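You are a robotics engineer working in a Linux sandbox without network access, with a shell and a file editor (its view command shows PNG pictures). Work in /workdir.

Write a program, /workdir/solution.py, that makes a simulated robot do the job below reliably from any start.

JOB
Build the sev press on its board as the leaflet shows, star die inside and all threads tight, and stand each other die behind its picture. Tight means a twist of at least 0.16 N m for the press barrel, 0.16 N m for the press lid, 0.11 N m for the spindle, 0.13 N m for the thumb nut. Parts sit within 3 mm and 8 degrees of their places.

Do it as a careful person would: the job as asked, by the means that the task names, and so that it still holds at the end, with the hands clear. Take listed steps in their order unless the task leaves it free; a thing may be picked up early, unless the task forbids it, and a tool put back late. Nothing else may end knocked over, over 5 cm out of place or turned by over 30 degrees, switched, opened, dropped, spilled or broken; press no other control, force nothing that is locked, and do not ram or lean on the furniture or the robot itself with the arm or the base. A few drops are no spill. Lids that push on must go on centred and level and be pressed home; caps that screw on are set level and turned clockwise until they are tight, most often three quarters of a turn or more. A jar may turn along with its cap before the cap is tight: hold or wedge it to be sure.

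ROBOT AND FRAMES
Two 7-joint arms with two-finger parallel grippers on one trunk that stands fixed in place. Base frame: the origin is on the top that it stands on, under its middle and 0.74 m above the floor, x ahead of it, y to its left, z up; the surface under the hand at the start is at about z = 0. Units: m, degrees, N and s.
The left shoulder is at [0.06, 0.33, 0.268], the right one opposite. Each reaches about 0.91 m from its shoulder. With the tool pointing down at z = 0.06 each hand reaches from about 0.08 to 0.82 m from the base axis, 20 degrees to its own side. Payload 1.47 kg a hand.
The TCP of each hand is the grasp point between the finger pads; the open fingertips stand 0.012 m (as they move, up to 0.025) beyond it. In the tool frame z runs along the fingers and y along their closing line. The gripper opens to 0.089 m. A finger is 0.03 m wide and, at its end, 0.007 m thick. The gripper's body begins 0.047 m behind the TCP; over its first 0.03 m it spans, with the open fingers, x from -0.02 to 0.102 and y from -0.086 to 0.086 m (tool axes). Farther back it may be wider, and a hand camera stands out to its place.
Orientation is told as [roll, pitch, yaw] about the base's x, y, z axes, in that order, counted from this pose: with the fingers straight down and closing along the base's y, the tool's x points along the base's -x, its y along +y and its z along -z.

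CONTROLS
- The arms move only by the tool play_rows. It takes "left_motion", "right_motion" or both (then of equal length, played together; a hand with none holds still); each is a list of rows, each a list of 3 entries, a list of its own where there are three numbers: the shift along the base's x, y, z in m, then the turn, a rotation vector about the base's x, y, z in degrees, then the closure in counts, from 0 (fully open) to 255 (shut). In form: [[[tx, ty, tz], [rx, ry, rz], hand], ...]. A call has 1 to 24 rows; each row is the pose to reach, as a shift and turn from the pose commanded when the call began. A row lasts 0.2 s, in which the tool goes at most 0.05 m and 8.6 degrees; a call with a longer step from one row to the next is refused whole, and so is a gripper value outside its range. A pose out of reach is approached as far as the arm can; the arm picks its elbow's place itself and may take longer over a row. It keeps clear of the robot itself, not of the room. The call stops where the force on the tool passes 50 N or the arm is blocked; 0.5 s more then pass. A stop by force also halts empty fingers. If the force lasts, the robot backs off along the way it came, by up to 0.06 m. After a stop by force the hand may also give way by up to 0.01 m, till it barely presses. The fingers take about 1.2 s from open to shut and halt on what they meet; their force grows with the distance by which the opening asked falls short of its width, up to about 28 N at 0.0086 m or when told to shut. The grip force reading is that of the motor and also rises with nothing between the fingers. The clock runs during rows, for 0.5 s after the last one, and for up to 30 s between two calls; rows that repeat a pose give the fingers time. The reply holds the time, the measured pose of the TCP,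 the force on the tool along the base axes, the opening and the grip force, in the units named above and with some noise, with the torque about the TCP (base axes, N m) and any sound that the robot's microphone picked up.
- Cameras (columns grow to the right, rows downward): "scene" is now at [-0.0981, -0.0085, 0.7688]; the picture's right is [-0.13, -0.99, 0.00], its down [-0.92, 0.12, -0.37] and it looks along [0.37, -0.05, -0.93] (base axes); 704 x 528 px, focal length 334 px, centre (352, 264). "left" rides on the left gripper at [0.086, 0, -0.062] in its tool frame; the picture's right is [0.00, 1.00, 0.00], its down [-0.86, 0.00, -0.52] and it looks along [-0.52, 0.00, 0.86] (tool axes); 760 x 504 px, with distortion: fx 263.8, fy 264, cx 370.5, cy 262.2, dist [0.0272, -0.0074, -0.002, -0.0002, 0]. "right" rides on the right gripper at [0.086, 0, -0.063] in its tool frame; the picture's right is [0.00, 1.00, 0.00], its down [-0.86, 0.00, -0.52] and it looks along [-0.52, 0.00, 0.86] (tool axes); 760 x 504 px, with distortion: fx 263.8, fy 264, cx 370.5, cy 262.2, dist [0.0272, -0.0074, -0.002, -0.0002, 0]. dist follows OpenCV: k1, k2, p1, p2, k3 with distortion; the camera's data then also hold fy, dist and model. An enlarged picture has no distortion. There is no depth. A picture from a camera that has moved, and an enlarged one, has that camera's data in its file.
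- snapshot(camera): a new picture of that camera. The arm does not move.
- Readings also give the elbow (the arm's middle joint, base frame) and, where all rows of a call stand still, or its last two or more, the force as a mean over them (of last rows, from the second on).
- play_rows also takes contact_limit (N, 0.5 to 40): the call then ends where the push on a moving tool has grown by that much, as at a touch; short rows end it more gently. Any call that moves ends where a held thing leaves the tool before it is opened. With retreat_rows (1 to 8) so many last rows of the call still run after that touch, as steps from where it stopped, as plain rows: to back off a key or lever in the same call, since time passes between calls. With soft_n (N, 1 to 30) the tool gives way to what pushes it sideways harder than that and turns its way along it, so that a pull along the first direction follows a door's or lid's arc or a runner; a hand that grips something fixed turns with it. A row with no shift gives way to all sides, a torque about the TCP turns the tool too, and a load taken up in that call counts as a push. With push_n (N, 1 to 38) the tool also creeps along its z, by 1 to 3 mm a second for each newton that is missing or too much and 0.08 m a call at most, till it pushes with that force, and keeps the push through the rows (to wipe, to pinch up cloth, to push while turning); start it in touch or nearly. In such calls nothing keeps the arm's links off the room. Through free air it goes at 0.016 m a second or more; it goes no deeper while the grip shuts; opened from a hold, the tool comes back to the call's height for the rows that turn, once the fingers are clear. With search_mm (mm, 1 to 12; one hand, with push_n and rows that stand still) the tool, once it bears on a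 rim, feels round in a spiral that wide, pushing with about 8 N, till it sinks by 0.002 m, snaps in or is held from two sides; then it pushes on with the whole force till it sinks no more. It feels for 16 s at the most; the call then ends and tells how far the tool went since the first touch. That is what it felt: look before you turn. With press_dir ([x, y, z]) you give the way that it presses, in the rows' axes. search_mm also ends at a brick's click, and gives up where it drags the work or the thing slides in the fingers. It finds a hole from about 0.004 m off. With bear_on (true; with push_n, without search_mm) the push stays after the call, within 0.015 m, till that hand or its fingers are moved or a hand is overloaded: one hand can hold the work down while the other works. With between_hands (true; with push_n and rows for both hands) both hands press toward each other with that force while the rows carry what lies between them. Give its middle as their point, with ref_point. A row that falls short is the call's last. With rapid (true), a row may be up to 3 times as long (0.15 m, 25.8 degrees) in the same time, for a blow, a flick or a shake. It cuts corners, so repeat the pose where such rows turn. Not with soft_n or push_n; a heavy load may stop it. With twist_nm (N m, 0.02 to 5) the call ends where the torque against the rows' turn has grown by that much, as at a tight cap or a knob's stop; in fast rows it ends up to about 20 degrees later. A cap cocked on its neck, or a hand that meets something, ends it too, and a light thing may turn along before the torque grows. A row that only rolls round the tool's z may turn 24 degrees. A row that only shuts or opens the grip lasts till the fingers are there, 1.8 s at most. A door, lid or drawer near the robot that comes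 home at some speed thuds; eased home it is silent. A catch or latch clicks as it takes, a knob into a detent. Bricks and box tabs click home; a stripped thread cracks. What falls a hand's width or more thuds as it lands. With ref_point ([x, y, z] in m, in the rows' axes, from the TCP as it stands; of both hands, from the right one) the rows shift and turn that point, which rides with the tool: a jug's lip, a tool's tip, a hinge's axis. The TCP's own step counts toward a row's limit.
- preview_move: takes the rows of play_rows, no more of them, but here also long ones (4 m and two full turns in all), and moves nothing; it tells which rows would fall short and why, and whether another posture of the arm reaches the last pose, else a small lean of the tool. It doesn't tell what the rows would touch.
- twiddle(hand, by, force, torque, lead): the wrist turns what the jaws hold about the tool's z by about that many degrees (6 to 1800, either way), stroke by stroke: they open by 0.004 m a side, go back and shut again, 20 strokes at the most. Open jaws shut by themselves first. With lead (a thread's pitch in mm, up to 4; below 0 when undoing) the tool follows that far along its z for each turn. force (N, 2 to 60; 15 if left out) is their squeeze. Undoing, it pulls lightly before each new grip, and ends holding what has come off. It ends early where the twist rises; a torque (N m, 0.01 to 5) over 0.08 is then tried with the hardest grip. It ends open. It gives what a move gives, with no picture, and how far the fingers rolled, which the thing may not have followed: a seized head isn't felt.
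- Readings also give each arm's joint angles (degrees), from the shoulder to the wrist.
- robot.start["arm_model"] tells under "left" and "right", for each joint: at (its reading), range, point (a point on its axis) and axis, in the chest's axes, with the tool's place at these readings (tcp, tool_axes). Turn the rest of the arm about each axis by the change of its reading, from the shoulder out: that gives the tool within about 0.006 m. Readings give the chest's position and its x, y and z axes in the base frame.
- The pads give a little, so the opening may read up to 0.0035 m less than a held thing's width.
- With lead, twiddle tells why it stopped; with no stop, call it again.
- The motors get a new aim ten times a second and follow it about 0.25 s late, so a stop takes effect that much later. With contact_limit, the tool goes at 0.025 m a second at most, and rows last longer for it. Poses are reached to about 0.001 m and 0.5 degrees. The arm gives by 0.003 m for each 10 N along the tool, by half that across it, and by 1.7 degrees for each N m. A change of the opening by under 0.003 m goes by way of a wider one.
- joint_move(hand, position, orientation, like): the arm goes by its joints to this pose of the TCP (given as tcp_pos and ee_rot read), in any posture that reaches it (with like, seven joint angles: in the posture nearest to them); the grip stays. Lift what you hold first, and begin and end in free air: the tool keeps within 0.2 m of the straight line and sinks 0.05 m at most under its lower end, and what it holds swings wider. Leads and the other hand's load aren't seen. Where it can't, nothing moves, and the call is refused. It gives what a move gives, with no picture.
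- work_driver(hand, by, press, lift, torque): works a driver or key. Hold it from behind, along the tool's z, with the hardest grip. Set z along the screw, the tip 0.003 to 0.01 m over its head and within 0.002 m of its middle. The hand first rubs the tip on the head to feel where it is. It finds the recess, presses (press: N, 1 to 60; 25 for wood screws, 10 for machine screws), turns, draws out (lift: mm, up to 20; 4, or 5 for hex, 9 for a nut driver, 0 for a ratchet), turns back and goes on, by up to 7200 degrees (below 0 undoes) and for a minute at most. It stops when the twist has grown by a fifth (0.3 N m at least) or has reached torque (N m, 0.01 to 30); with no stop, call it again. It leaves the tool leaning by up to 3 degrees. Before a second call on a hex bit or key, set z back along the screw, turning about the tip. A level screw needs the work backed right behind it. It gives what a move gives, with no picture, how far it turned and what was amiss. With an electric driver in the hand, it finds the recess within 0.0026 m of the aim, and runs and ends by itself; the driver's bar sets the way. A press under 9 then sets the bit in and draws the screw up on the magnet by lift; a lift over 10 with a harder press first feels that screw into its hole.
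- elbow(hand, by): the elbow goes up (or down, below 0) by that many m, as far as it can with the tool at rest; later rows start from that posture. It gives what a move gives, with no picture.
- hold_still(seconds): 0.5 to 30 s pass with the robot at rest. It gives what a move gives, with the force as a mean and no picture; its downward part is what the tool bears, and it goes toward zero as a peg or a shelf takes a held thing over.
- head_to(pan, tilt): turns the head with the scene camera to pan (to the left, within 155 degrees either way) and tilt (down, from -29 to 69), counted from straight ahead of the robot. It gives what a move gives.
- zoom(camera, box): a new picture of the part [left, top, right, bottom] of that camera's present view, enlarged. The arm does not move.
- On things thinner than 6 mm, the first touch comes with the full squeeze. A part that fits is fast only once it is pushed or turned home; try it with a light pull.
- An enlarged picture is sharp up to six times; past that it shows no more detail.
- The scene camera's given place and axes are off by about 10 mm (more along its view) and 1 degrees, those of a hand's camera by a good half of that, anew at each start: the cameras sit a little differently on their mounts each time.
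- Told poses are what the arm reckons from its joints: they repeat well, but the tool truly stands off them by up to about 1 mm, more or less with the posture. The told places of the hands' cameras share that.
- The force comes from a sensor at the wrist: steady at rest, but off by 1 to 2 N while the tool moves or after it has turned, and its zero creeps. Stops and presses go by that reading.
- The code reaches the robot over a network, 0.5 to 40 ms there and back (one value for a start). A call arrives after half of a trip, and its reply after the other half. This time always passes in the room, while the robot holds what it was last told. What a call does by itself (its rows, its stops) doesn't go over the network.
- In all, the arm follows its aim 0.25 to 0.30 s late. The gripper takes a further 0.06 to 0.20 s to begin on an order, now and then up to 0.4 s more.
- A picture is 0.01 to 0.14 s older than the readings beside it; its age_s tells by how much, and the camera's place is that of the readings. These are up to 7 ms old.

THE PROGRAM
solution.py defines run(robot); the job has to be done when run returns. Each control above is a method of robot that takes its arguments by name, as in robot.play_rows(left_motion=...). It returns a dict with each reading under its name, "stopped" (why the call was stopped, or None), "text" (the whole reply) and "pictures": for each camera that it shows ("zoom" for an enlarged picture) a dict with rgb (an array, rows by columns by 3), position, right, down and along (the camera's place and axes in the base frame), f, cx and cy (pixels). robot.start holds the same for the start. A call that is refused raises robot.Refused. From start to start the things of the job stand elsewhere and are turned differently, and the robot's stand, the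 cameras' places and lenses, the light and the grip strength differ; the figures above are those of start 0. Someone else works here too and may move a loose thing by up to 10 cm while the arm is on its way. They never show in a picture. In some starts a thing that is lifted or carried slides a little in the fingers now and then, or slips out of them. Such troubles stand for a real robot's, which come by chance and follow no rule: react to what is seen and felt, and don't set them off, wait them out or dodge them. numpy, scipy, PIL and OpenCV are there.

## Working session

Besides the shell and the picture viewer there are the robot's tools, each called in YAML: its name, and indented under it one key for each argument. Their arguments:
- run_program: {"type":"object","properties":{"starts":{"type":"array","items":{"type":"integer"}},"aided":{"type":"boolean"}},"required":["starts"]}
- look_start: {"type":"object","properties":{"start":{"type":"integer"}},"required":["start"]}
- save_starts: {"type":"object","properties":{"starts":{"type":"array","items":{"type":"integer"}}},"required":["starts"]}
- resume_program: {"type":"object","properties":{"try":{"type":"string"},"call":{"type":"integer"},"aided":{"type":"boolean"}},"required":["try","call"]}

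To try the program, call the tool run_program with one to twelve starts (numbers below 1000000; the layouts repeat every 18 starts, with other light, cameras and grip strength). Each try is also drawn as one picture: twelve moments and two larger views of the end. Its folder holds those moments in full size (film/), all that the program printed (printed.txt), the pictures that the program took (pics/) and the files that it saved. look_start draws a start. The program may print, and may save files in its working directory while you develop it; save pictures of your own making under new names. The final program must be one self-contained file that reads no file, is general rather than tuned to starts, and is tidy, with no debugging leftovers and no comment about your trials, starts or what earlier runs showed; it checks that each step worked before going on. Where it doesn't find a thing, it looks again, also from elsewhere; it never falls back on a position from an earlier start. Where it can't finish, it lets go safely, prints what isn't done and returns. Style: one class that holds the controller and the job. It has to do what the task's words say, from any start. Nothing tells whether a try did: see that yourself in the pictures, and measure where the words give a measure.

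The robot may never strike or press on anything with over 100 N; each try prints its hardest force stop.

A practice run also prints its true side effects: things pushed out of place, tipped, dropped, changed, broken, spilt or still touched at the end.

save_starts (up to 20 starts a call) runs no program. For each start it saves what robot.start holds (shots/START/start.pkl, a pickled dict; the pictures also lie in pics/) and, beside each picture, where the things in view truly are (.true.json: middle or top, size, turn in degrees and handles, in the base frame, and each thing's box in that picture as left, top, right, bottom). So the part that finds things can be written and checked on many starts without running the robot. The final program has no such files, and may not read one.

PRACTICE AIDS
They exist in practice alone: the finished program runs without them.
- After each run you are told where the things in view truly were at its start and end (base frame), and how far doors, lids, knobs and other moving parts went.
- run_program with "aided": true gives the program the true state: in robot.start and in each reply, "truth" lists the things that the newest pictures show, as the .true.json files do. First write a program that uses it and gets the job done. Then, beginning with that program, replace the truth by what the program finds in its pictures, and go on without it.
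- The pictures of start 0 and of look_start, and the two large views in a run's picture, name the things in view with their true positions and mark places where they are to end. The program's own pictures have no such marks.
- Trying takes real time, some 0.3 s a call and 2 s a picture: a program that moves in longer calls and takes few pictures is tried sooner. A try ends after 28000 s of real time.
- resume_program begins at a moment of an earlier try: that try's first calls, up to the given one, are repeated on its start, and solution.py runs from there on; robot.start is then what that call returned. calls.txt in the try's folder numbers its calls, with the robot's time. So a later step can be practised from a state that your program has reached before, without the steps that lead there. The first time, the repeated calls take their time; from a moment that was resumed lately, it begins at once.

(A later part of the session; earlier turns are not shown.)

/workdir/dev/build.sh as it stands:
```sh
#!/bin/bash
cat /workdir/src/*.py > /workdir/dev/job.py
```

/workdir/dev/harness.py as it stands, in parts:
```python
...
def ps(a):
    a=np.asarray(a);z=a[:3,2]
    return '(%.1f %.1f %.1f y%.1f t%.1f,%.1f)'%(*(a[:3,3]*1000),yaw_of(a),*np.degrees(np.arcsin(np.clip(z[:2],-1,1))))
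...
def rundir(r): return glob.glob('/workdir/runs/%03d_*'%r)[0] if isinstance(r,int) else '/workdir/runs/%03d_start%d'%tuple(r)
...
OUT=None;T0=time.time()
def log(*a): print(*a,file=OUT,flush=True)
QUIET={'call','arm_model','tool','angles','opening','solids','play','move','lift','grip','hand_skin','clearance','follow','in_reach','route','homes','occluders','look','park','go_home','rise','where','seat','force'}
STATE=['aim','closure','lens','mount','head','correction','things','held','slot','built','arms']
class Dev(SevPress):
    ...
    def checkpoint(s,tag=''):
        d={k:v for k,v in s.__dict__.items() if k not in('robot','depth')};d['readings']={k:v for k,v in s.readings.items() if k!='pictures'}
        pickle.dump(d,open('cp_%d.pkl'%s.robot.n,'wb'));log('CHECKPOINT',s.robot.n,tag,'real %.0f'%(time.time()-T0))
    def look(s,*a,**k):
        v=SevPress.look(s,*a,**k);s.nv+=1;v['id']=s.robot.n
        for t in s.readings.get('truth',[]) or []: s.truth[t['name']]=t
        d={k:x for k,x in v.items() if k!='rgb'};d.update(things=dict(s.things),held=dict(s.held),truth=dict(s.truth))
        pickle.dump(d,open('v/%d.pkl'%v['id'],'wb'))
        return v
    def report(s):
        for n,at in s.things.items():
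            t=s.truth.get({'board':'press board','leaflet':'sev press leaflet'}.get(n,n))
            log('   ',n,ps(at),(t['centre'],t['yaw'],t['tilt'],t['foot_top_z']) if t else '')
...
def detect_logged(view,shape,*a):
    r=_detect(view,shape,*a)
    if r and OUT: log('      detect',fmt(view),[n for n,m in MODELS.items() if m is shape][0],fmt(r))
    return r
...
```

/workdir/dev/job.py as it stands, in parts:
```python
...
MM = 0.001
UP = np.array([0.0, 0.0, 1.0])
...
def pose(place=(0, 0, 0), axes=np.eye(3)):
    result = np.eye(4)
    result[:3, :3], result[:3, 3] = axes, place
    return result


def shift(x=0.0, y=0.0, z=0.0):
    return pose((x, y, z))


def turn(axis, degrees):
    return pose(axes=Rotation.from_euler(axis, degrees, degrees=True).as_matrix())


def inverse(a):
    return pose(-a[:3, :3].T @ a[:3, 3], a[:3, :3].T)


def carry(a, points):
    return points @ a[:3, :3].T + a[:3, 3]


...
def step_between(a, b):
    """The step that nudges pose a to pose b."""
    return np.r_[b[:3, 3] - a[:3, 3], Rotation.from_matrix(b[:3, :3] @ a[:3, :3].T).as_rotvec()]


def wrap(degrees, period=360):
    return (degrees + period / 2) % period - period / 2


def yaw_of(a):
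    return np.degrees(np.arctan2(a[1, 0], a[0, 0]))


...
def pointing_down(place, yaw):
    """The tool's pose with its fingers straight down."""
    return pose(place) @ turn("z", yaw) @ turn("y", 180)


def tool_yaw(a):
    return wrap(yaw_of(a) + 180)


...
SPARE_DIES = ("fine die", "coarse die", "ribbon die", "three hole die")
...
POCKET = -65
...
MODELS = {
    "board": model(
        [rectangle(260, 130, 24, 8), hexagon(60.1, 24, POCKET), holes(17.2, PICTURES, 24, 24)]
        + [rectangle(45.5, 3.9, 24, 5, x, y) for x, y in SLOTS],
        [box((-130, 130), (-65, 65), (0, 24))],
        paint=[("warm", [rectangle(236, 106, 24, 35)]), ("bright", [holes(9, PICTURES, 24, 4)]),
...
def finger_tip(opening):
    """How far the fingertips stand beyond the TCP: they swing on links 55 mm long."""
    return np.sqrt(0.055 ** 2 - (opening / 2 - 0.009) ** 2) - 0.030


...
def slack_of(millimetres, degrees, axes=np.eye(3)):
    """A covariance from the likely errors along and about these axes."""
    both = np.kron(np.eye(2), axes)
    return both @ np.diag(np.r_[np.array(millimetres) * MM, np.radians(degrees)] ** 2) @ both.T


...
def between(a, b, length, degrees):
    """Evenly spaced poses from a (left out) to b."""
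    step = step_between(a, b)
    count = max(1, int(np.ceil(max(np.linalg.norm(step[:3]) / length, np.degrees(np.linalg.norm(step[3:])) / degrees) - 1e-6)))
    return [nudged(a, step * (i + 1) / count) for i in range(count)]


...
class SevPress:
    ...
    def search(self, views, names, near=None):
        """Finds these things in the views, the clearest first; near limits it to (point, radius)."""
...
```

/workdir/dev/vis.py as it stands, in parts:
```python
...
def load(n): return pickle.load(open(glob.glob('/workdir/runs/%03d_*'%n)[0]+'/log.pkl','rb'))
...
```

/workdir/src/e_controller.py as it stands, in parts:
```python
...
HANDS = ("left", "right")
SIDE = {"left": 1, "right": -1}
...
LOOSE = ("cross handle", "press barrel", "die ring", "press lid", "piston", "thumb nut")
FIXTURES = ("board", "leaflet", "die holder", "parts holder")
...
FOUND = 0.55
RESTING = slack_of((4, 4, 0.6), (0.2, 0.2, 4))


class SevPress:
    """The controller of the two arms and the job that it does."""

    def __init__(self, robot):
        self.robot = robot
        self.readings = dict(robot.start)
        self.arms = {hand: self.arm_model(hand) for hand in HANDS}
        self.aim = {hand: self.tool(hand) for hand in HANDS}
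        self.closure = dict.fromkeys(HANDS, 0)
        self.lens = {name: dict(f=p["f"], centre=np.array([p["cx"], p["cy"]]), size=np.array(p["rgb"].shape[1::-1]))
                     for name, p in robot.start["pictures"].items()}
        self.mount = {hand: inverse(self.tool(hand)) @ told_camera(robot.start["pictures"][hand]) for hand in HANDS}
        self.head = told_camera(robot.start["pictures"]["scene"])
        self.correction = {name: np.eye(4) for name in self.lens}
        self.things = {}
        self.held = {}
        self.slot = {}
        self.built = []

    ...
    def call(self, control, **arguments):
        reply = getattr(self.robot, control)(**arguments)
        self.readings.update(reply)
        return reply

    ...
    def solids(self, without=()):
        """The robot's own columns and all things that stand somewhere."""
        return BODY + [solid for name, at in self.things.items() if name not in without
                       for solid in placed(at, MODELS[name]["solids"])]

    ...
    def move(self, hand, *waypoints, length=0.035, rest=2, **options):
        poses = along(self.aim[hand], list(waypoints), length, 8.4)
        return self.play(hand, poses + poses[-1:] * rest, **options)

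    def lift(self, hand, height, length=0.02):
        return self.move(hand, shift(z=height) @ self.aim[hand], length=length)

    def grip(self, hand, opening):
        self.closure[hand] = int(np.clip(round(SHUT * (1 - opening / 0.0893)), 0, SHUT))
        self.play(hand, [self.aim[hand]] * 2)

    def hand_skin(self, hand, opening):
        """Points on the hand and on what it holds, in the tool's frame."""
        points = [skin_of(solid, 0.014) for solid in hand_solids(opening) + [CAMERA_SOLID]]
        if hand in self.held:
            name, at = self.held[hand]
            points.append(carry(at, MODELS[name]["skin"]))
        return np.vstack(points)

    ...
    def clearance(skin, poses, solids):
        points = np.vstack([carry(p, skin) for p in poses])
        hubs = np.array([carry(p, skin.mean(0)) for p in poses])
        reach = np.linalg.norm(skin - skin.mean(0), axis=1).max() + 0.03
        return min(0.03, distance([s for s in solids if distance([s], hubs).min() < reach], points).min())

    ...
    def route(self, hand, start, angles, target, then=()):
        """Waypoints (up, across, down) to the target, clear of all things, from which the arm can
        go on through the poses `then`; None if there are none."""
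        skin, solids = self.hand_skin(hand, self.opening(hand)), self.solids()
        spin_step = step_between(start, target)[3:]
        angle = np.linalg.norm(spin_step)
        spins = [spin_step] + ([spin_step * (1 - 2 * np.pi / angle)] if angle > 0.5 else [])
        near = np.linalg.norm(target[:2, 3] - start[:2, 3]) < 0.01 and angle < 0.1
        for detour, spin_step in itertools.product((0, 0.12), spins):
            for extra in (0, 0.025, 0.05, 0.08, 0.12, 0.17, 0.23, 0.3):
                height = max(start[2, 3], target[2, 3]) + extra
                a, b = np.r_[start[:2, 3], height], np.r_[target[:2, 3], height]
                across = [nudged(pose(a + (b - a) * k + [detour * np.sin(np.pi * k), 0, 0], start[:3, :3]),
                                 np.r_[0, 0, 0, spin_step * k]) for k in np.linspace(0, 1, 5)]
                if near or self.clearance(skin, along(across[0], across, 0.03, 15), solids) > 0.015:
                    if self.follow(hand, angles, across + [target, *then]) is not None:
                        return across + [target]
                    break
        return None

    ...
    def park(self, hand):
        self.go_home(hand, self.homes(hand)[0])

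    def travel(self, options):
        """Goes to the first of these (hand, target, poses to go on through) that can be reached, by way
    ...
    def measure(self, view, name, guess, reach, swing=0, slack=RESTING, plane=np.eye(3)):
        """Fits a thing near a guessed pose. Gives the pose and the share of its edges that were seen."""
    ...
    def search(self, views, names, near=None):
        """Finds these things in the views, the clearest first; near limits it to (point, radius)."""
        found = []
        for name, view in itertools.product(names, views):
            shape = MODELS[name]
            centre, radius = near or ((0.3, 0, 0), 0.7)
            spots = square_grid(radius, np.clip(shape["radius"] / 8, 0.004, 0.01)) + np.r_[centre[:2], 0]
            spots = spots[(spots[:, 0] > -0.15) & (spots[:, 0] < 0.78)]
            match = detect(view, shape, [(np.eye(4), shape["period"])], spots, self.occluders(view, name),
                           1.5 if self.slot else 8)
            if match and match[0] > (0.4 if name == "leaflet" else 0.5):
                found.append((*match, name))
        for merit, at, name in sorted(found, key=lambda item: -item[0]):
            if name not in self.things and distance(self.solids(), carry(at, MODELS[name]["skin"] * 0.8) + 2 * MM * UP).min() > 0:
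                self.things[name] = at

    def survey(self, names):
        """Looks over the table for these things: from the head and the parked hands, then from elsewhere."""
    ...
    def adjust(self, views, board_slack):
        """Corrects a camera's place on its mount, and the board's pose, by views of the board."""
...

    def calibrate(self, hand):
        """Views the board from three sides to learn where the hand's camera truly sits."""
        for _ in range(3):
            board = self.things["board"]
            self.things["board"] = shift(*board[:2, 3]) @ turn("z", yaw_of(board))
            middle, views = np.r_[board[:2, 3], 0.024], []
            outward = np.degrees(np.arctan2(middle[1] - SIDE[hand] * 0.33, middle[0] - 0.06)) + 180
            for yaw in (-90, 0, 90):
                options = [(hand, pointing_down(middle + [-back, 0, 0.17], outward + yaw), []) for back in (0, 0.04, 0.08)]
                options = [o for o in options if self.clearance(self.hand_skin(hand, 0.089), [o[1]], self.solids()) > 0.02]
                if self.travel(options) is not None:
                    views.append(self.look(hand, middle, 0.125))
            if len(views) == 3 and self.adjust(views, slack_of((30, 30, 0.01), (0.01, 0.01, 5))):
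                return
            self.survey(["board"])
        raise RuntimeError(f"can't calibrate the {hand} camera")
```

```bash
cd /workdir; python - <<'E'
s=open('src/e_controller.py').read()
a=s.index("    def calibrate(self, hand):")
s=s[:a]+'''    def calibrate(self, hand):
        """Views the board from three sides to learn where the hand's camera truly sits."""
        for _ in range(3):
            board = self.things["board"]
            self.things["board"] = shift(*board[:2, 3]) @ turn("z", yaw_of(board))
            middle, views, used = np.r_[board[:2, 3], 0.024], [], []
            for wish in (-90, 0, 90):
                yaws = sorted(range(-150, 151, 30), key=lambda yaw: abs(yaw - wish))
                yaws = [yaw for yaw in yaws if all(abs(wrap(yaw - other)) >= 60 for other in used)]
                targets = [pointing_down(middle + 0.17 * UP, easy_yaw(hand, middle) + yaw) @ shift(x=0.04) for yaw in yaws]
                number = self.travel([(hand, target, []) for target in targets])
                if number is not None:
                    views.append(self.look(hand, middle, 0.13))
                    used.append(yaws[number])
            if len(views) == 3 and self.adjust(views, slack_of((30, 30, 0.01), (0.01, 0.01, 5))):
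                return
            self.survey(["board"])
        raise RuntimeError(f"can't calibrate the {hand} camera")
'''
s=s.replace('''

class SevPress:''','''

def easy_yaw(hand, point):
    """The tool's yaw at which the last joint is in the middle of its range."""
    return np.degrees(np.arctan2(point[1] - SIDE[hand] * 0.33, point[0] - 0.06)) + 180


class SevPress:''')
s=s.replace("1.5 if self.slot else 8","1.5 if self.calibrated else 8").replace("        self.slot = {}\n","        self.calibrated = False\n        self.slot = {}\n")
s=s.replace('''        near = np.linalg.norm(target[:2, 3] - start[:2, 3]) < 0.01 and angle < 0.1
''','''        near = np.linalg.norm(target[:2, 3] - start[:2, 3]) < 0.01 and angle < 0.1
        if not near and self.clearance(skin, between(shift(z=0.1) @ target, target, 0.03, 9), solids) < 0.008:
            return None
''')
s=s.replace('''RESTING = slack_of''','''# How each part is held: the fingertips' height over its origin, its width there, the opening to come
# with and the opening to let go with (mm), and the step between the tool's possible yaws on it.
GRIPS = {
    "die ring": (12.8, 59, 80, 68, 60), "star die": (-2.8, 50.8, 68, 60, 30), "press barrel": (62, 52, 76, 64, 30),
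    "piston": (62, 14, 40, 17.5, 30), "press lid": (3, 60, 82, 70, 30), "spindle": (67, 22, 44, 34, 30),
    "cross handle": (4.5, 22, 44, 32, 180), "thumb nut": (3, 25, 46, 35, 30),
    **dict.fromkeys(SPARE_DIES, (0, 3, 24, 14, 180))}
RESTING = slack_of''')
open('src/e_controller.py','w').write(s)
E
cat > src/f_job.py <<'E'

    def prepare(self):
        self.call("head_to", pan=0, tilt=62)
        self.head = self.look("scene")["told"]
        self.survey(["board", "leaflet"])
        for hand in HANDS:
            self.calibrate(hand)
        self.park("right")
        self.adjust([self.look("scene", self.things["board"][:3, 3], 0.14)], slack_of([0.1] * 3, [0.02] * 3))
        self.calibrated = True
        self.survey(FIXTURES[1:] + LOOSE)
        self.things["star die"] = self.things["parts holder"] @ shift(y=-0.04, z=0.0255)
        self.things["spindle"] = self.things["parts holder"] @ shift(y=0.04, z=0.012)

    # ---- taking

    def look_at(self, hand, name, at, margin=0.012):
        return self.look(hand, carry(at, MODELS[name]["middle"]), MODELS[name]["radius"] + margin)

    def locate(self, hand, name, reach):
        """Measures a thing that stands, with a hand's camera. Tells whether it was there."""
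        guess = self.things[name]
        at, share = self.measure(self.look_at(hand, name, guess, reach + 0.004), name, guess, reach, 6 if MODELS[name]["period"] else 0)
        if share > FOUND:
            self.things[name] = at
        return share > FOUND

    @staticmethod
    def grasps(name, at):
        tips, width, _, _, step = GRIPS[name]
        place = at[:3, 3] + (tips * MM + finger_tip(width * MM)) * UP
        return [pointing_down(place, yaw_of(at) + yaw) for yaw in range(0, 360, step)]

    def ranked(self, name, choices, opening, wish=0):
        """The (hand, pose) choices at which the hand has room, the easiest first."""
        costs = []
        for hand, tool in choices:
            room = self.clearance(self.hand_skin(hand, opening, bare=True), [tool, shift(z=0.03) @ tool], self.solids(without=[name] + self.built + list(FIXTURES[::2]) + ["parts holder"]))
            reach = np.hypot(tool[0, 3] - 0.06, tool[1, 3] - SIDE[hand] * 0.33)
            off = abs(wrap(tool_yaw(tool) - easy_yaw(hand, tool[:3, 3]) - wish))
            if room > 0.003:
                costs.append((off / 90 + 8 * abs(reach - 0.4) + 150 * max(0, 0.018 - room), hand, tool))
        return [choice[1:] for choice in sorted(costs, key=lambda choice: choice[0])]

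    def take(self, name, hands=HANDS):
        tips, width, opening, _, _ = GRIPS[name]
        top = (carry(self.things[name], MODELS[name]["skin"])[:, 2].max() - self.things[name][2, 3]) - tips * MM
        choices = self.ranked(name, itertools.product(hands, self.grasps(name, self.things[name])), opening * MM)
        number = self.travel([(hand, shift(z=max(top + 0.03, 0.14 - tool[2, 3])) @ tool, [tool]) for hand, tool in choices])
        hand, tool = choices[number]
        self.grip(hand, opening * MM)

        def nearest():
            if not MODELS[name]["period"] and name not in SPARE_DIES:
                return pose(self.grasps(name, self.things[name])[0][:3, 3], tool[:3, :3])
            return min(self.grasps(name, self.things[name]), key=lambda p: abs(wrap(yaw_of(p) - yaw_of(tool))))

        self.locate(hand, name, 0.012)
        self.move(hand, shift(z=top + 0.008) @ nearest(), length=0.02, rest=3)
        self.locate(hand, name, 0.004)
        self.move(hand, shift(z=top + 0.004) @ nearest(), nearest(), length=0.005, contact_limit=6)
        self.grip(hand, 0)
        self.locate(hand, name, 0.004)
        self.held[hand] = name, inverse(self.tool(hand)) @ self.things.pop(name)
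        self.lift(hand, 0.045 if name == "spindle" else 0.03, length=0.01)
        self.check_hold(hand)
        return hand

    def check_hold(self, hand):
        name, within = self.held[hand]
        view = self.look_at(hand, name, self.tool(hand) @ within)
        axes = view["tool"][:3, :3]
        at, share = self.measure(view, name, view["tool"] @ within, 0.002, 0, slack_of((2, 1, 0.5), (0.5, 2, 1), axes))
        self.held[hand] = name, inverse(view["tool"]) @ at

    # ---- putting

    def bring(self, hand, seat, mate, entry, wish=0):
        """Carries what the hand holds over its seat."""
        name, within = self.held[hand]
        step = GRIPS[name][4]
        tools = [pose(seat[:3, 3]) @ turn("z", yaw) @ pose(axes=seat[:3, :3]) @ inverse(within) for yaw in range(0, 360, step)]
        choices = self.ranked(name, [(hand, tool) for tool in tools], GRIPS[name][3] * MM, wish)
        number = self.travel([(hand, shift(z=entry + 0.022) @ tool, [tool]) for hand, tool in choices])
        return choices[number][1] @ within

    def over(self, hand, seat, mate, height):
        """Measures the held part and its mate, and gives the seat anew."""
        before = self.things[mate]
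        self.check_hold(hand)
        self.locate(hand, mate, 0.004)
        seat = pose(self.things[mate][:3, 3] - before[:3, 3]) @ seat if mate != "board" else self.things[mate] @ inverse(before) @ seat
        self.move(hand, shift(z=height) @ seat @ inverse(self.held[hand][1]), length=0.005, rest=3)
        return seat

    def let_go(self, hand):
        name, within = self.held.pop(hand)
        self.things[name] = self.tool(hand) @ within
        self.built.append(name)
        self.grip(hand, GRIPS[name][3] * MM)
        self.lift(hand, 0.05, length=0.01)
E
python - <<'E'
s=open('/workdir/src/e_controller.py').read()
s=s.replace("def hand_skin(self, hand, opening):","def hand_skin(self, hand, opening, bare=False):").replace("        if hand in self.held:\n            name, at = self.held[hand]\n            points","        if hand in self.held and not bare:\n            name, at = self.held[hand]\n            points")
open('/workdir/src/e_controller.py','w').write(s)
s=open('/workdir/dev/harness.py').read()
s=s.replace("'where','seat','force'","'look_at','ranked','locate'")
s=s.replace("    def report(s):\n        for n,at in s.things.items():","    def tr(s,*names):\n        for n in names:\n            t=s.truth.get({'board':'press board'}.get(n,n))\n            at=s.things.get(n)\n            for h,(m,w) in s.held.items():\n                if m==n: at=s.tool(h)@w\n            log('    TRUTH',n,ps(at) if at is not None else None,t and {k:v for k,v in t.items() if k not in('name','size','box','boxes')})\n    def report(s):\n        for n,at in s.things.items():")
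s=s.replace("if r and OUT:","if r and OUT and r[0]>0.4:")
open('/workdir/dev/harness.py','w').write(s)
E
bash dev/build.sh
cat > solution.py <<'E'
import sys; sys.path.insert(0,'/workdir/dev')
from harness import *
@guarded
def run(robot):
    s=Dev(robot); s.prepare(); s.checkpoint('prepared')
    h=s.take('die ring',['left']); s.tr('die ring'); s.checkpoint('ring held')
    seat=s.bring(h,s.things['board']@shift(POCKET*MM,0,0.012),'board',0.012)
    seat=s.over(h,seat,'board',0.020); seat=s.over(h,seat,'board',0.014); log('seat',ps(seat)); s.tr('die ring','board');s.checkpoint('ring over')
    s.move(h,shift(z=-0.001)@seat@inverse(s.held[h][1]),length=0.002,contact_limit=5)
    s.let_go(h); s.locate(h,'die ring',0.004); s.tr('die ring','board'); s.checkpoint('ring in')
    h=s.take('star die',['right']); s.tr('star die'); s.checkpoint('star held')
    seat=s.bring(h,pose(s.things['die ring'][:3,3]+0.0045*UP,s.things['board'][:3,:3]),'die ring',0.02)
    seat=s.over(h,seat,'die ring',0.028); seat=s.over(h,seat,'die ring',0.0195); s.tr('star die')
    s.let_go(h); s.things['star die']=seat; s.locate(h,'star die',0.004); s.tr('star die','die ring'); s.checkpoint('star in')
    h=s.take('press barrel',['left']); s.tr('press barrel'); s.checkpoint('barrel held')
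    seat=s.bring(h,pose(s.things['die ring'][:3,3]+0.006*UP),'die ring',0.014,90)
    seat=s.over(h,seat,'die ring',0.024); seat=s.over(h,seat,'die ring',0.017); s.tr('press barrel','die ring');s.seat=seat; s.checkpoint('barrel over')
    s.move(h,seat@inverse(s.held[h][1]),length=0.002,contact_limit=4); s.check_hold(h); s.tr('press barrel'); s.checkpoint('barrel touch')
E
```

```text
(no output)
```

run_program:
  starts: [3]
  aided: true

```text
start 3: the program ran to its end; ended at 180 s after 118 calls; force stops 0; side effects: sev barrel is still touched; picture: runs/009_start3/film.png
truly, at the start (base frame, m): press board middle [0.35, -0.127, 0.012], turned -94.0 degrees; die ring middle [0.484, 0.241, 0.01], turned 98.0 degrees; fine die middle [0.302, -0.323, 0.029], turned -85.0 degrees; coarse die middle [0.183, -0.333, 0.029], turned -85.0 degrees; ribbon die middle [0.362, -0.318, 0.029], turned -85.0 degrees; three hole die middle [0.242, -0.328, 0.029], turned -85.0 degrees; piston middle [0.232, -0.103, 0.037], turned 9.0 degrees; cross handle middle [0.356, 0.159, 0.008], turned -88.0 degrees; press barrel middle [0.133, 0.091, 0.048], turned 77.0 degrees; press lid middle [0.225, 0.246, 0.014], turned 118.0 degrees; thumb nut middle [0.253, 0.107, 0.01], turned -166.0 degrees; sev press leaflet middle [0.551, -0.12, 0.133], turned -94.0 degrees; parts holder middle [0.218, -0.468, 0.02], turned -82.0 degrees; die holder middle [0.272, -0.326, 0.009], turned -85.0 degrees
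truly, at the end (base frame, m): press board middle [0.349, -0.127, 0.012], turned -94.0 degrees; die ring middle [0.353, -0.061, 0.026], turned 86.0 degrees; fine die middle [0.302, -0.323, 0.029], turned -85.0 degrees; coarse die middle [0.183, -0.333, 0.029], turned -85.0 degrees; ribbon die middle [0.362, -0.318, 0.029], turned -85.0 degrees; three hole die middle [0.242, -0.328, 0.029], turned -85.0 degrees; piston middle [0.232, -0.103, 0.037], turned 9.0 degrees; cross handle middle [0.356, 0.159, 0.008], turned -88.0 degrees; press barrel middle [0.352, -0.061, 0.076], turned -153.0 degrees; press lid middle [0.225, 0.246, 0.014], turned 118.0 degrees; spindle middle [0.258, -0.463, 0.062], turned -82.0 degrees; thumb nut middle [0.253, 0.107, 0.01], turned -166.0 degrees; sev press leaflet middle [0.551, -0.12, 0.133], turned -94.0 degrees; die holder middle [0.272, -0.326, 0.009], turned -85.0 degrees; parts holder middle [0.218, -0.468, 0.02], turned -82.0 degrees
```

```bash
cd /workdir; sed -n '/CHECKPOINT.*prepared/,$p' runs/009_start3/out.txt | cut -c1-210 | grep -v ' travel'
```

```text
CHECKPOINT 42 prepared real 85
> take die ring [left]
  #44 t90.5 play_ l17  p[480.2, 242.6, 140.5] r[-0.2, -0.1, 158.5] F[-1.7, -1.28, -0.58] Tz-0.02 w88.8/0.0 q[-5, -1, 17, 133, 0, 48, -10]
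  #45 t91.8 play_ l2  p[480.2, 242.6, 140.4] r[-0.2, -0.1, 158.6] F[-2.0, -1.27, -0.18] Tz-0.02 w80.0/0.0 q[-5, -1, 17, 133, 0, 48, -10]
 = measure v46 die ring (479.8 242.9 0.0 y-21.6 t0.1,0.0) -> [(482.2 241.3 -0.1 y-22.2 t0.1,0.0) 0.9574]
  #47 t94.2 play_ l8  p[482.4, 240.6, 49.5] r[-0.2, 0.1, 157.7] F[-1.82, -1.25, -0.26] Tz-0.03 w80.0/0.0 q[-4, 12, 16, 137, -6, 32, -6]
 = measure v48 die ring (482.2 241.3 -0.1 y-22.2 t0.1,0.0) -> [(482.2 241.4 0.1 y-22.1 t0.1,-0.0) 0.9692]
  #49 t96.1 play_ l6 {'contact_limit': 6} p[482.9, 240.7, 33.8] r[-0.2, 0.1, 157.7] F[0.03, 0.05, 0.05] Tz0.0 w80.0/0.1 q[-4, 14, 15, 137, -8, 30, -5]
  #50 t97.6 play_ l2  p[483.0, 240.7, 34.0] r[-0.2, 0.1, 157.7] F[-0.12, 0.06, 0.12] Tz0.01 w58.8/26.0 q[-4, 14, 15, 137, -8, 30, -5]
 = measure v51 die ring (482.2 241.4 0.1 y-22.1 t0.1,-0.0) -> [(482.1 241.2 -0.3 y-22.2 t0.1,-0.0) 0.9297]
  #52 t99.3 play_ l5  p[482.8, 240.5, 64.3] r[-0.2, 0.1, 157.7] F[-0.18, -0.08, -0.87] Tz0.0 w58.8/25.7 q[-4, 9, 16, 136, -5, 34, -7]
 > check_hold left
  = measure v53 die ring (480.8 242.2 29.9 y-22.3 t0.1,-0.1) -> [(481.7 241.3 30.1 y-22.3 t0.3,-0.1) 0.9219]
< take left
    TRUTH die ring (482.8 240.1 30.3 y-22.2 t0.3,-0.0) {'centre': [0.484, 0.241, 0.04], 'yaw': 98.0, 'tilt': 0, 'foot_top_z': [0.03, 0.05]}
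CHECKPOINT 53 ring held real 105
> bring left (352.5 -61.0 12.0 y-93.0 t0.0,-0.0) board 0.012
  #55 t103.7 play_ l18  p[352.7, -60.7, 80.1] r[-0.4, 0.4, 146.8] F[0.13, -0.21, -1.22] Tz0.0 w58.8/25.7 q[20, 19, 34, 123, -16, 42, 32]
< bring (352.5 -61.0 12.0 y-33.0 t0.0,-0.0)
> over left (352.5 -61.0 12.0 y-33.0 t0.0,-0.0) board 0.02
 > check_hold left
  = measure v56 die ring (351.7 -60.0 46.0 y-33.1 t-0.1,-0.1) -> [(353.1 -61.2 45.7 y-32.9 t0.9,-0.4) 0.5492]
 = measure v57 board (349.1 -126.0 0.0 y-93.0 t0.0,-0.0) -> [(347.8 -126.2 0.0 y-93.6 t0.1,-0.0) 0.9885]
  #58 t105.7 play_ l6  p[350.3, -59.4, 66.8] r[-0.5, 1.5, 146.4] F[-0.04, -0.17, -1.1] Tz0.01 w58.8/25.1 q[21, 20, 33, 125, -18, 38, 33]
< over (351.9 -61.3 12.0 y-33.6 t0.1,-0.0)
> over left (351.9 -61.3 12.0 y-33.6 t0.1,-0.0) board 0.014
 > check_hold left
  = measure v59 die ring (351.6 -60.4 32.4 y-33.4 t-0.1,0.1) -> [(351.5 -60.2 32.0 y-33.4 t-0.3,0.1) 0.5469]
 = measure v60 board (347.8 -126.2 0.0 y-93.6 t0.1,-0.0) -> [(348.0 -126.3 0.1 y-93.6 t0.1,-0.0) 0.9741]
  #61 t107.5 play_ l5  p[350.8, -60.9, 62.0] r[-0.5, 1.6, 146.4] F[0.97, -0.76, 0.56] Tz0.01 w58.8/25.7 q[22, 20, 32, 125, -19, 38, 34]
< over (352.1 -61.4 12.1 y-33.6 t0.1,-0.0)
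seat (352.1 -61.4 12.1 y-33.6 t0.1,-0.0)
    TRUTH die ring (353.0 -62.6 27.3 y-33.3 t-0.4,0.2) {'centre': [0.352, -0.06, 0.039], 'yaw': 86.0, 'tilt': 1, 'foot_top_z': [0.028, 0.05]}
    TRUTH board (348.0 -126.3 0.1 y-93.6 t0.1,-0.0) {'centre': [0.35, -0.127, 0.012], 'yaw': -94.0, 'tilt': 0, 'foot_top_z': [0.0, 0.024]}
CHECKPOINT 61 ring over real 117
  #62 t109.5 play_ l10 {'contact_limit': 5} p[351.7, -61.3, 54.1] r[-0.5, 1.1, 146.0] F[1.0, -1.0, 0.3] Tz0.05 w58.8/25.1 q[22, 22, 32, 124, -20, 38, 34] stopped in row 7 (left hand): the force on the tool chan
> let_go left
  #63 t110.8 play_ l2  p[350.8, -60.1, 53.9] r[-0.5, 1.1, 146.0] F[0.19, -0.19, -0.03] Tz0.0 w67.6/0.1 q[22, 22, 32, 125, -20, 38, 34]
  #64 t112.8 play_ l7  p[350.4, -60.3, 104.3] r[-0.5, 1.1, 146.0] F[0.05, 0.17, 0.07] Tz0.01 w67.6/0.0 q[20, 15, 35, 124, -13, 44, 29]
= measure v65 die ring (353.6 -62.9 19.4 y-33.7 t0.0,-0.1) -> [(353.5 -61.5 18.8 y-34.0 t-0.1,0.0) 0.4024]
    TRUTH die ring (353.6 -62.9 19.4 y-33.7 t0.0,-0.1) {'centre': [0.353, -0.061, 0.026], 'yaw': 86.0, 'tilt': 0, 'foot_top_z': [0.016, 0.036]}
    TRUTH board (348.0 -126.3 0.1 y-93.6 t0.1,-0.0) {'centre': [0.349, -0.127, 0.012], 'yaw': -94.0, 'tilt': 0, 'foot_top_z': [0.0, 0.024]}
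CHECKPOINT 65 ring in real 122
> take star die [right]
  #67 t115.2 play_ l7  p[350.5, -59.7, 350.0] r[-0.4, 1.1, 146.0] F[0.0, 0.2, -0.3] Tz0.01 w67.6/0.0 q[17, 1, 37, 96, -1, 82, 20]
  #68 t116.9 joint l  p[340.0, 460.3, 349.5] r[0.3, 0.0, -155.0] F[0.0, 0.1, 0.1] Tz-0.01 w67.6/0.0 q[-24, -33, -1, 127, 0, 86, 0]
  #69 preview right hand would fall short: row 7 (row 7: joint 4, 7 at its end (1 is at the shoulder); short by 0.025 m and 0.0 degrees; another posture of the arm reaches the last pose)
  #71 t122.8 play_ r24  p[179.2, -473.3, 223.7] r[0.1, 0.1, -51.6] F[0.2, -0.4, 0.9] Tz-0.01 w88.8/0.1 q[9, -84, -36, 159, -36, 101, -132]
  #72 t124.6 play_ r5  p[179.2, -473.2, 139.7] r[0.1, 0.0, -51.6] F[0.35, -0.78, 0.39] Tz-0.01 w88.8/0.0 q[6, -92, -51, 170, -52, 98, -130]
  #73 t126.0 play_ r2  p[179.2, -473.2, 139.7] r[0.1, 0.0, -51.6] F[0.32, -0.45, 0.91] Tz-0.01 w67.9/0.1 q[6, -92, -51, 170, -52, 98, -130]
 = measure v74 star die (178.7 -473.7 25.5 y-81.8 t-0.0,-0.0) -> [(177.6 -472.6 25.7 y-81.8 t-0.0,-0.0) 0.9722]
  #75 t128.3 play_ r8  p[177.6, -471.9, 57.4] r[0.1, 0.0, -51.6] F[0.33, -0.65, 0.92] Tz-0.01 w67.9/0.1 q[-3, -89, -75, 178, -74, 89, -133]
 = measure v76 star die (177.6 -472.6 25.7 y-81.8 t-0.0,-0.0) -> [(177.5 -472.8 25.3 y-81.7 t-0.1,-0.0) 0.9906]
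  #77 t129.9 play_ r5 {'contact_limit': 6} p[177.8, -472.6, 44.6] r[0.1, 0.0, -51.6] F[0.05, -0.08, -0.26] Tz0.01 w67.9/0.0 q[-3, -87, -79, 179, -79, 87, -133]
  #78 t131.5 play_ r2  p[177.9, -472.5, 44.7] r[0.1, 0.0, -51.6] F[-0.16, -0.02, 0.06] Tz0.01 w50.8/25.1 q[-3, -87, -79, 179, -79, 87, -133]
 = measure v79 star die (177.5 -472.8 25.3 y-81.7 t-0.1,-0.0) -> [(177.6 -472.8 25.3 y-81.7 t-0.0,0.1) 0.934]
  #80 t133.1 play_ r5  p[177.7, -472.1, 75.1] r[0.1, -0.1, -51.6] F[-0.1, 0.14, -0.56] Tz0.0 w50.8/25.3 q[-2, -91, -69, 177, -69, 92, -132]
 > check_hold right
  = measure v81 star die (176.9 -472.9 55.5 y-81.7 t-0.1,0.2) -> [(177.3 -472.6 55.6 y-81.7 t-0.1,0.2) 0.934]
< take right
    TRUTH star die (177.9 -472.1 55.8 y-81.7 t-0.1,0.2) {'centre': [0.178, -0.473, 0.056], 'yaw': -82.0, 'tilt': 0, 'foot_top_z': [0.054, 0.058]}
CHECKPOINT 81 star held real 139
> bring right (353.6 -62.9 23.9 y-93.6 t0.1,-0.0) die ring 0.02
  #83 t139.2 play_ r24  p[342.9, -87.9, 314.9] r[0.1, 0.1, -118.7] F[0.2, -0.5, 0.5] Tz-0.01 w50.8/25.4 q[23, -22, 15, 123, 5, 78, -26]
  #84 t142.2 play_ r12  p[353.3, -62.4, 84.8] r[0.1, 0.0, -123.3] F[0.29, -0.53, 0.14] Tz-0.01 w50.8/25.7 q[22, 0, 20, 143, 0, 36, -14]
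< bring (353.6 -62.9 23.9 y-153.6 t0.0,-0.1)
> over right (353.6 -62.9 23.9 y-153.6 t0.0,-0.1) die ring 0.028
 > check_hold right
  = measure v85 star die (351.7 -62.6 65.5 y-153.4 t0.1,0.1) -> [(351.7 -62.7 65.5 y-153.4 t0.1,0.1) 0.934]
 = measure v86 die ring (353.6 -62.9 19.4 y-33.7 t0.0,-0.1) -> [(353.6 -59.3 19.3 y-33.5 t0.0,-0.1) 0.52]
  #87 t144.1 play_ r6  p[353.4, -62.1, 71.1] r[0.1, 0.0, -123.3] F[0.15, -0.7, 0.55] Tz-0.01 w50.8/25.5 q[22, 3, 20, 144, -2, 34, -13]
< over (353.6 -62.9 23.9 y-153.6 t0.0,-0.1)
> over right (353.6 -62.9 23.9 y-153.6 t0.0,-0.1) die ring 0.0195
 > check_hold right
  = measure v88 star die (351.8 -62.3 51.6 y-153.4 t0.1,0.1) -> [(351.8 -62.2 51.6 y-153.4 t0.1,0.1) 0.9151]
 = measure v89 die ring (353.6 -62.9 19.4 y-33.7 t0.0,-0.1) -> [(353.6 -59.1 19.0 y-33.5 t0.0,-0.1) 0.7209]
  #90 t145.9 play_ r5  p[353.2, -58.5, 62.1] r[0.1, 0.0, -123.3] F[0.21, -0.69, 0.44] Tz0.0 w50.8/25.7 q[22, 5, 20, 143, -3, 32, -12]
< over (353.6 -59.1 23.5 y-153.6 t0.0,-0.1)
    TRUTH star die (353.2 -58.7 42.8 y-153.3 t0.1,0.1) {'centre': [0.353, -0.063, 0.052], 'yaw': -154.0, 'tilt': 0, 'foot_top_z': [0.05, 0.053]}
> let_go right
  #91 t147.2 play_ r2  p[353.2, -58.6, 62.0] r[0.1, 0.0, -123.3] F[0.16, -0.66, 0.82] Tz-0.01 w59.2/0.0 q[22, 5, 20, 143, -3, 32, -12]
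  #92 t149.2 play_ r7  p[353.3, -58.8, 112.0] r[0.1, 0.0, -123.3] F[-0.02, -0.67, 0.73] Tz-0.02 w59.2/0.0 q[22, -3, 20, 141, 1, 42, -15]
= measure v93 star die (353.6 -59.1 23.5 y-153.6 t0.0,-0.1) -> [(353.3 -60.1 21.7 y-153.9 t-0.1,-0.2) 0.9828]
    TRUTH star die (353.3 -60.1 21.7 y-153.9 t-0.1,-0.2) {'centre': [0.354, -0.062, 0.021], 'yaw': -155.0, 'tilt': 0, 'foot_top_z': [0.019, 0.022]}
    TRUTH die ring (353.6 -59.1 19.0 y-33.5 t0.0,-0.1) {'centre': [0.353, -0.061, 0.026], 'yaw': 86.0, 'tilt': 0, 'foot_top_z': [0.016, 0.036]}
CHECKPOINT 93 star in real 157
> take press barrel [left]
  #95 t151.2 play_ r6  p[353.3, -58.7, 349.3] r[0.1, 0.1, -123.3] F[0.6, -0.6, 1.0] Tz-0.02 w59.2/0.0 q[22, -16, 17, 113, 5, 82, -18]
  #96 t153.0 joint r  p[339.7, -460.3, 349.7] r[-0.1, 0.1, 155.1] F[0.9, -0.9, 0.8] Tz-0.01 w59.2/0.0 q[-24, -33, -1, 127, 0, 86, 0]
  #98 t158.4 play_ l24  p[131.0, 89.6, 146.1] r[-0.4, -0.1, 76.9] F[0.97, 0.13, -0.42] Tz0.01 w67.6/0.0 q[33, -52, 41, 164, 34, 64, -58]
  #99 t159.1 play_ l1  p[130.7, 89.7, 146.4] r[-0.4, -0.1, 77.0] F[0.75, 0.72, 0.12] Tz0.02 w67.6/0.0 q[34, -52, 41, 164, 34, 64, -58]
  #100 t160.3 play_ l2  p[130.7, 89.7, 146.4] r[-0.4, -0.1, 77.0] F[0.74, 0.69, 0.13] Tz0.02 w75.6/0.0 q[34, -52, 41, 164, 34, 64, -58]
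 = measure v101 press barrel (130.6 89.6 0.0 y-13.0 t-0.0,0.1) -> [(132.1 91.6 -0.5 y-13.0 t0.0,0.1) 0.951]
  #102 t161.9 play_ l5  p[131.9, 91.9, 124.2] r[-0.4, -0.1, 77.0] F[0.8, 0.51, 0.07] Tz0.01 w75.6/0.0 q[34, -49, 43, 166, 36, 60, -58]
 = measure v103 press barrel (132.1 91.6 -0.5 y-13.0 t0.0,0.1) -> [(132.0 91.7 -0.4 y-13.0 t0.1,0.1) 0.9718]
  #104 t164.8 play_ l11 {'contact_limit': 6} p[132.0, 91.6, 84.5] r[-0.4, -0.1, 77.0] F[0.0, 0.05, 0.03] Tz0.01 w75.6/0.1 q[34, -41, 49, 169, 40, 49, -58]
  #105 t166.8 play_ l2  p[132.2, 91.5, 84.6] r[-0.4, -0.1, 77.0] F[0.12, -0.04, 0.17] Tz0.01 w52.0/25.5 q[33, -41, 49, 169, 40, 49, -58]
 = measure v106 press barrel (132.0 91.7 -0.4 y-13.0 t0.1,0.1) -> [(131.5 91.8 -0.1 y-12.9 t0.1,0.3) 0.8358]
  #107 t168.5 play_ l5  p[131.8, 91.5, 114.6] r[-0.4, 0.0, 77.0] F[-0.12, 0.27, -1.97] Tz0.0 w52.0/25.9 q[34, -48, 45, 167, 38, 57, -58]
 > check_hold left
  = measure v108 press barrel (130.9 92.5 29.7 y-13.0 t0.0,0.4) -> [(131.2 91.8 29.8 y-13.0 t0.1,0.4) 0.8944]
< take left
    TRUTH press barrel (131.4 91.0 30.0 y-12.9 t0.1,0.4) {'centre': [0.132, 0.091, 0.078], 'yaw': 76.0, 'tilt': 0, 'foot_top_z': [0.03, 0.125]}
CHECKPOINT 108 barrel held real 171
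> bring left (353.6 -59.1 25.0 y0.0 t0.0,0.0) die ring 0.014 90
  #110 t173.7 play_ l22  p[353.4, -59.2, 145.6] r[-0.6, -0.2, -150.1] F[-0.75, -0.47, -2.36] Tz-0.01 w52.0/25.6 q[-57, -37, 100, 117, 41, 64, 54]
< bring (353.6 -59.1 25.0 y120.0 t-0.0,-0.0)
> over left (353.6 -59.1 25.0 y120.0 t-0.0,-0.0) die ring 0.024
 > check_hold left
  = measure v111 press barrel (352.1 -58.4 60.8 y120.0 t-0.1,-0.3) -> [(352.6 -57.9 60.9 y120.0 t-0.1,-0.4) 0.6761]
 = measure v112 die ring (353.6 -59.1 19.0 y-33.5 t0.0,-0.1) -> [(352.2 -60.0 18.2 y-33.8 t0.1,-0.1) 0.6667]
  #113 t175.7 play_ l6  p[351.4, -60.7, 133.1] r[-0.6, -0.2, -150.1] F[-0.71, -0.24, -2.18] Tz0.0 w52.0/25.8 q[-57, -38, 102, 118, 42, 62, 53]
< over (352.2 -60.0 24.2 y120.0 t-0.0,-0.0)
> over left (352.2 -60.0 24.2 y120.0 t-0.0,-0.0) die ring 0.017
 > check_hold left
  = measure v114 press barrel (350.5 -59.6 48.4 y119.9 t-0.1,-0.5) -> [(350.3 -59.8 48.4 y119.9 t0.1,-0.4) 0.5915]
 = measure v115 die ring (352.2 -60.0 18.2 y-33.8 t0.1,-0.1) -> [(351.6 -60.4 16.1 y-33.9 t0.1,-0.2) 0.9783]
  #116 t177.5 play_ l5  p[351.3, -60.4, 124.3] r[-0.6, -0.2, -150.1] F[-0.69, -0.3, -2.28] Tz-0.01 w52.0/25.7 q[-58, -38, 103, 118, 44, 61, 53]
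< over (351.6 -60.4 22.1 y120.0 t-0.0,-0.0)
    TRUTH press barrel (351.8 -59.9 39.8 y119.9 t0.0,-0.3) {'centre': [0.351, -0.061, 0.094], 'yaw': -153.0, 'tilt': 0, 'foot_top_z': [0.047, 0.142]}
    TRUTH die ring (351.6 -60.4 16.1 y-33.9 t0.1,-0.2) {'centre': [0.353, -0.061, 0.026], 'yaw': 86.0, 'tilt': 0, 'foot_top_z': [0.016, 0.036]}
CHECKPOINT 116 barrel over real 181
  #117 t179.5 play_ l11 {'contact_limit': 4} p[351.8, -61.1, 114.8] r[-0.3, -0.2, -150.1] F[1.7, -0.8, -1.9] Tz-0.01 w52.0/25.7 q[-59, -39, 104, 119, 45, 60, 52] stopped in row 7 (left hand): the force on the t
> check_hold left
 = measure v118 press barrel (351.2 -60.7 30.1 y119.9 t-0.1,-0.1) -> [(350.9 -61.0 30.0 y119.9 t0.3,0.2) 0.6029]
    TRUTH press barrel (352.3 -61.2 30.2 y120.0 t0.2,0.2) {'centre': [0.352, -0.061, 0.076], 'yaw': -153.0, 'tilt': 0, 'foot_top_z': [0.028, 0.124]}
CHECKPOINT 118 barrel touch real 185
real 185
```

```bash
cd /workdir; cat > dev/t3.py <<'E'
import sys,re;sys.path.insert(0,'/workdir/dev')
from harness import *
d=rundir(9);last=None;R={}
for l in open(d+'/out.txt'):
    m=re.search(r'#(\d+) t\S+ \S+ (\w).* p(\[.*?\]) r(\[.*?\])',l)
    if m: R[int(m[1])]=(m[2],pose(np.array(eval(m[3]))/1000)@turn('xyz',eval(m[4]))@turn('y',180))
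for i in range(14,119):
    if os.path.exists(f'{d}/v/{i}.pkl'):
        v=pickle.load(open(f'{d}/v/{i}.pkl','rb'))
        if v['name']=='scene': continue
        k=max(j for j in R if j<i and R[j][0]==v['name'][0]);T=R[k][1]
        e=inverse(T)@v['tool'];print(i,v['name'],k,np.round(e[:3,3]*1000,2),np.round(np.degrees(step_between(np.eye(4),e)[3:]),2),round(tool_yaw(T)))
E
python dev/t3.py; cat runs/009_start3/pics/053_zoom.json | head -c 700
```

```text
16 left 15 [0.05 0.18 0.53] [-0.    0.09 -0.03] 32
19 left 18 [-1.25  0.08  0.15] [0.02 0.03 0.03] 122
22 left 21 [-1.29 -1.    0.1 ] [ 0.04 -0.06  0.03] -148
28 right 27 [-1.61 -0.11  0.25] [-0.04 -0.04  0.  ] 125
31 right 30 [-1.21 -1.43 -0.23] [ 0.07 -0.02  0.06] -145
34 right 33 [-0.33 -0.79 -0.22] [ 0.03 -0.05  0.01] -55
41 left 25 [-0.8  -0.39  0.18] [ 0.2  -0.05  0.  ] -155
42 right 37 [-1.64 -1.06  0.38] [-0.03 -0.11 -0.17] 155
46 left 45 [-1.4  -0.44  0.37] [-0.01  0.05  0.08] 159
48 left 47 [-1.42 -0.36  0.05] [ 0.05 -0.03  0.07] 158
51 left 50 [-1.38 -0.41  0.36] [0.04 0.04 0.04] 158
53 left 52 [-1.52 -0.7   0.13] [0.04 0.02 0.05] 158
56 left 55 [-1.6  -0.26  0.08] [0.02 0.02 0.02] 147
57 left 55 [-1.6  -0.26 -0.02] [0.02 0.03 0.02] 147
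59 left 58 [-1.23 -0.23  0.12] [ 0.01 -0.03  0.06] 146
60 left 58 [-1.23 -0.23  0.12] [ 0.   -0.03  0.06] 146
65 left 64 [-1.49 -0.25  0.43] [-0.01 -0.03  0.01] 146
74 right 73 [ 0.42 -0.82 -0.08] [ 0.03 -0.09  0.04] -52
76 right 75 [ 0.01 -0.8   0.14] [ 0.03 -0.08  0.06] -52
79 right 78 [-0.05 -0.54  0.12] [ 0.01 -0.08  0.04] -52
81 right 80 [-0.07 -0.71  0.22] [0.04 0.01 0.04] -52
85 right 84 [-0.93 -1.33 -0.04] [ 0.   -0.06  0.06] -123
86 right 84 [-0.93 -1.33 -0.04] [ 0.   -0.06  0.06] -123
88 right 87 [-0.86 -1.38  0.15] [ 0.01 -0.07  0.06] -123
89 right 87 [-0.85 -1.37  0.15] [ 0.   -0.07  0.06] -123
93 right 92 [-0.87 -1.24  0.07] [ 0.01 -0.05  0.06] -123
101 left 100 [-0.86  0.3   0.31] [0.05 0.08 0.05] 77
103 left 102 [-0.87  0.25  0.4 ] [0.05 0.07 0.08] 77
106 left 105 [-0.65  0.49  0.17] [0.03 0.05 0.04] 77
108 left 107 [-0.72  0.46  0.21] [ 0.06 -0.02  0.05] 77
111 left 110 [-0.99 -1.21  0.23] [ 0.08 -0.01 -0.01] -150
112 left 110 [-0.99 -1.21  0.23] [ 0.08 -0.02 -0.01] -150
114 left 113 [-1.22 -1.03  0.24] [ 0.09 -0.01  0.01] -150
115 left 113 [-1.23 -1.04  0.23] [ 0.09 -0.02  0.01] -150
118 left 117 [-1.07 -0.9   0.14] [ 0.01 -0.01  0.02] -150cat: runs/009_start3/pics/053_zoom.json: No such file or directory
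```

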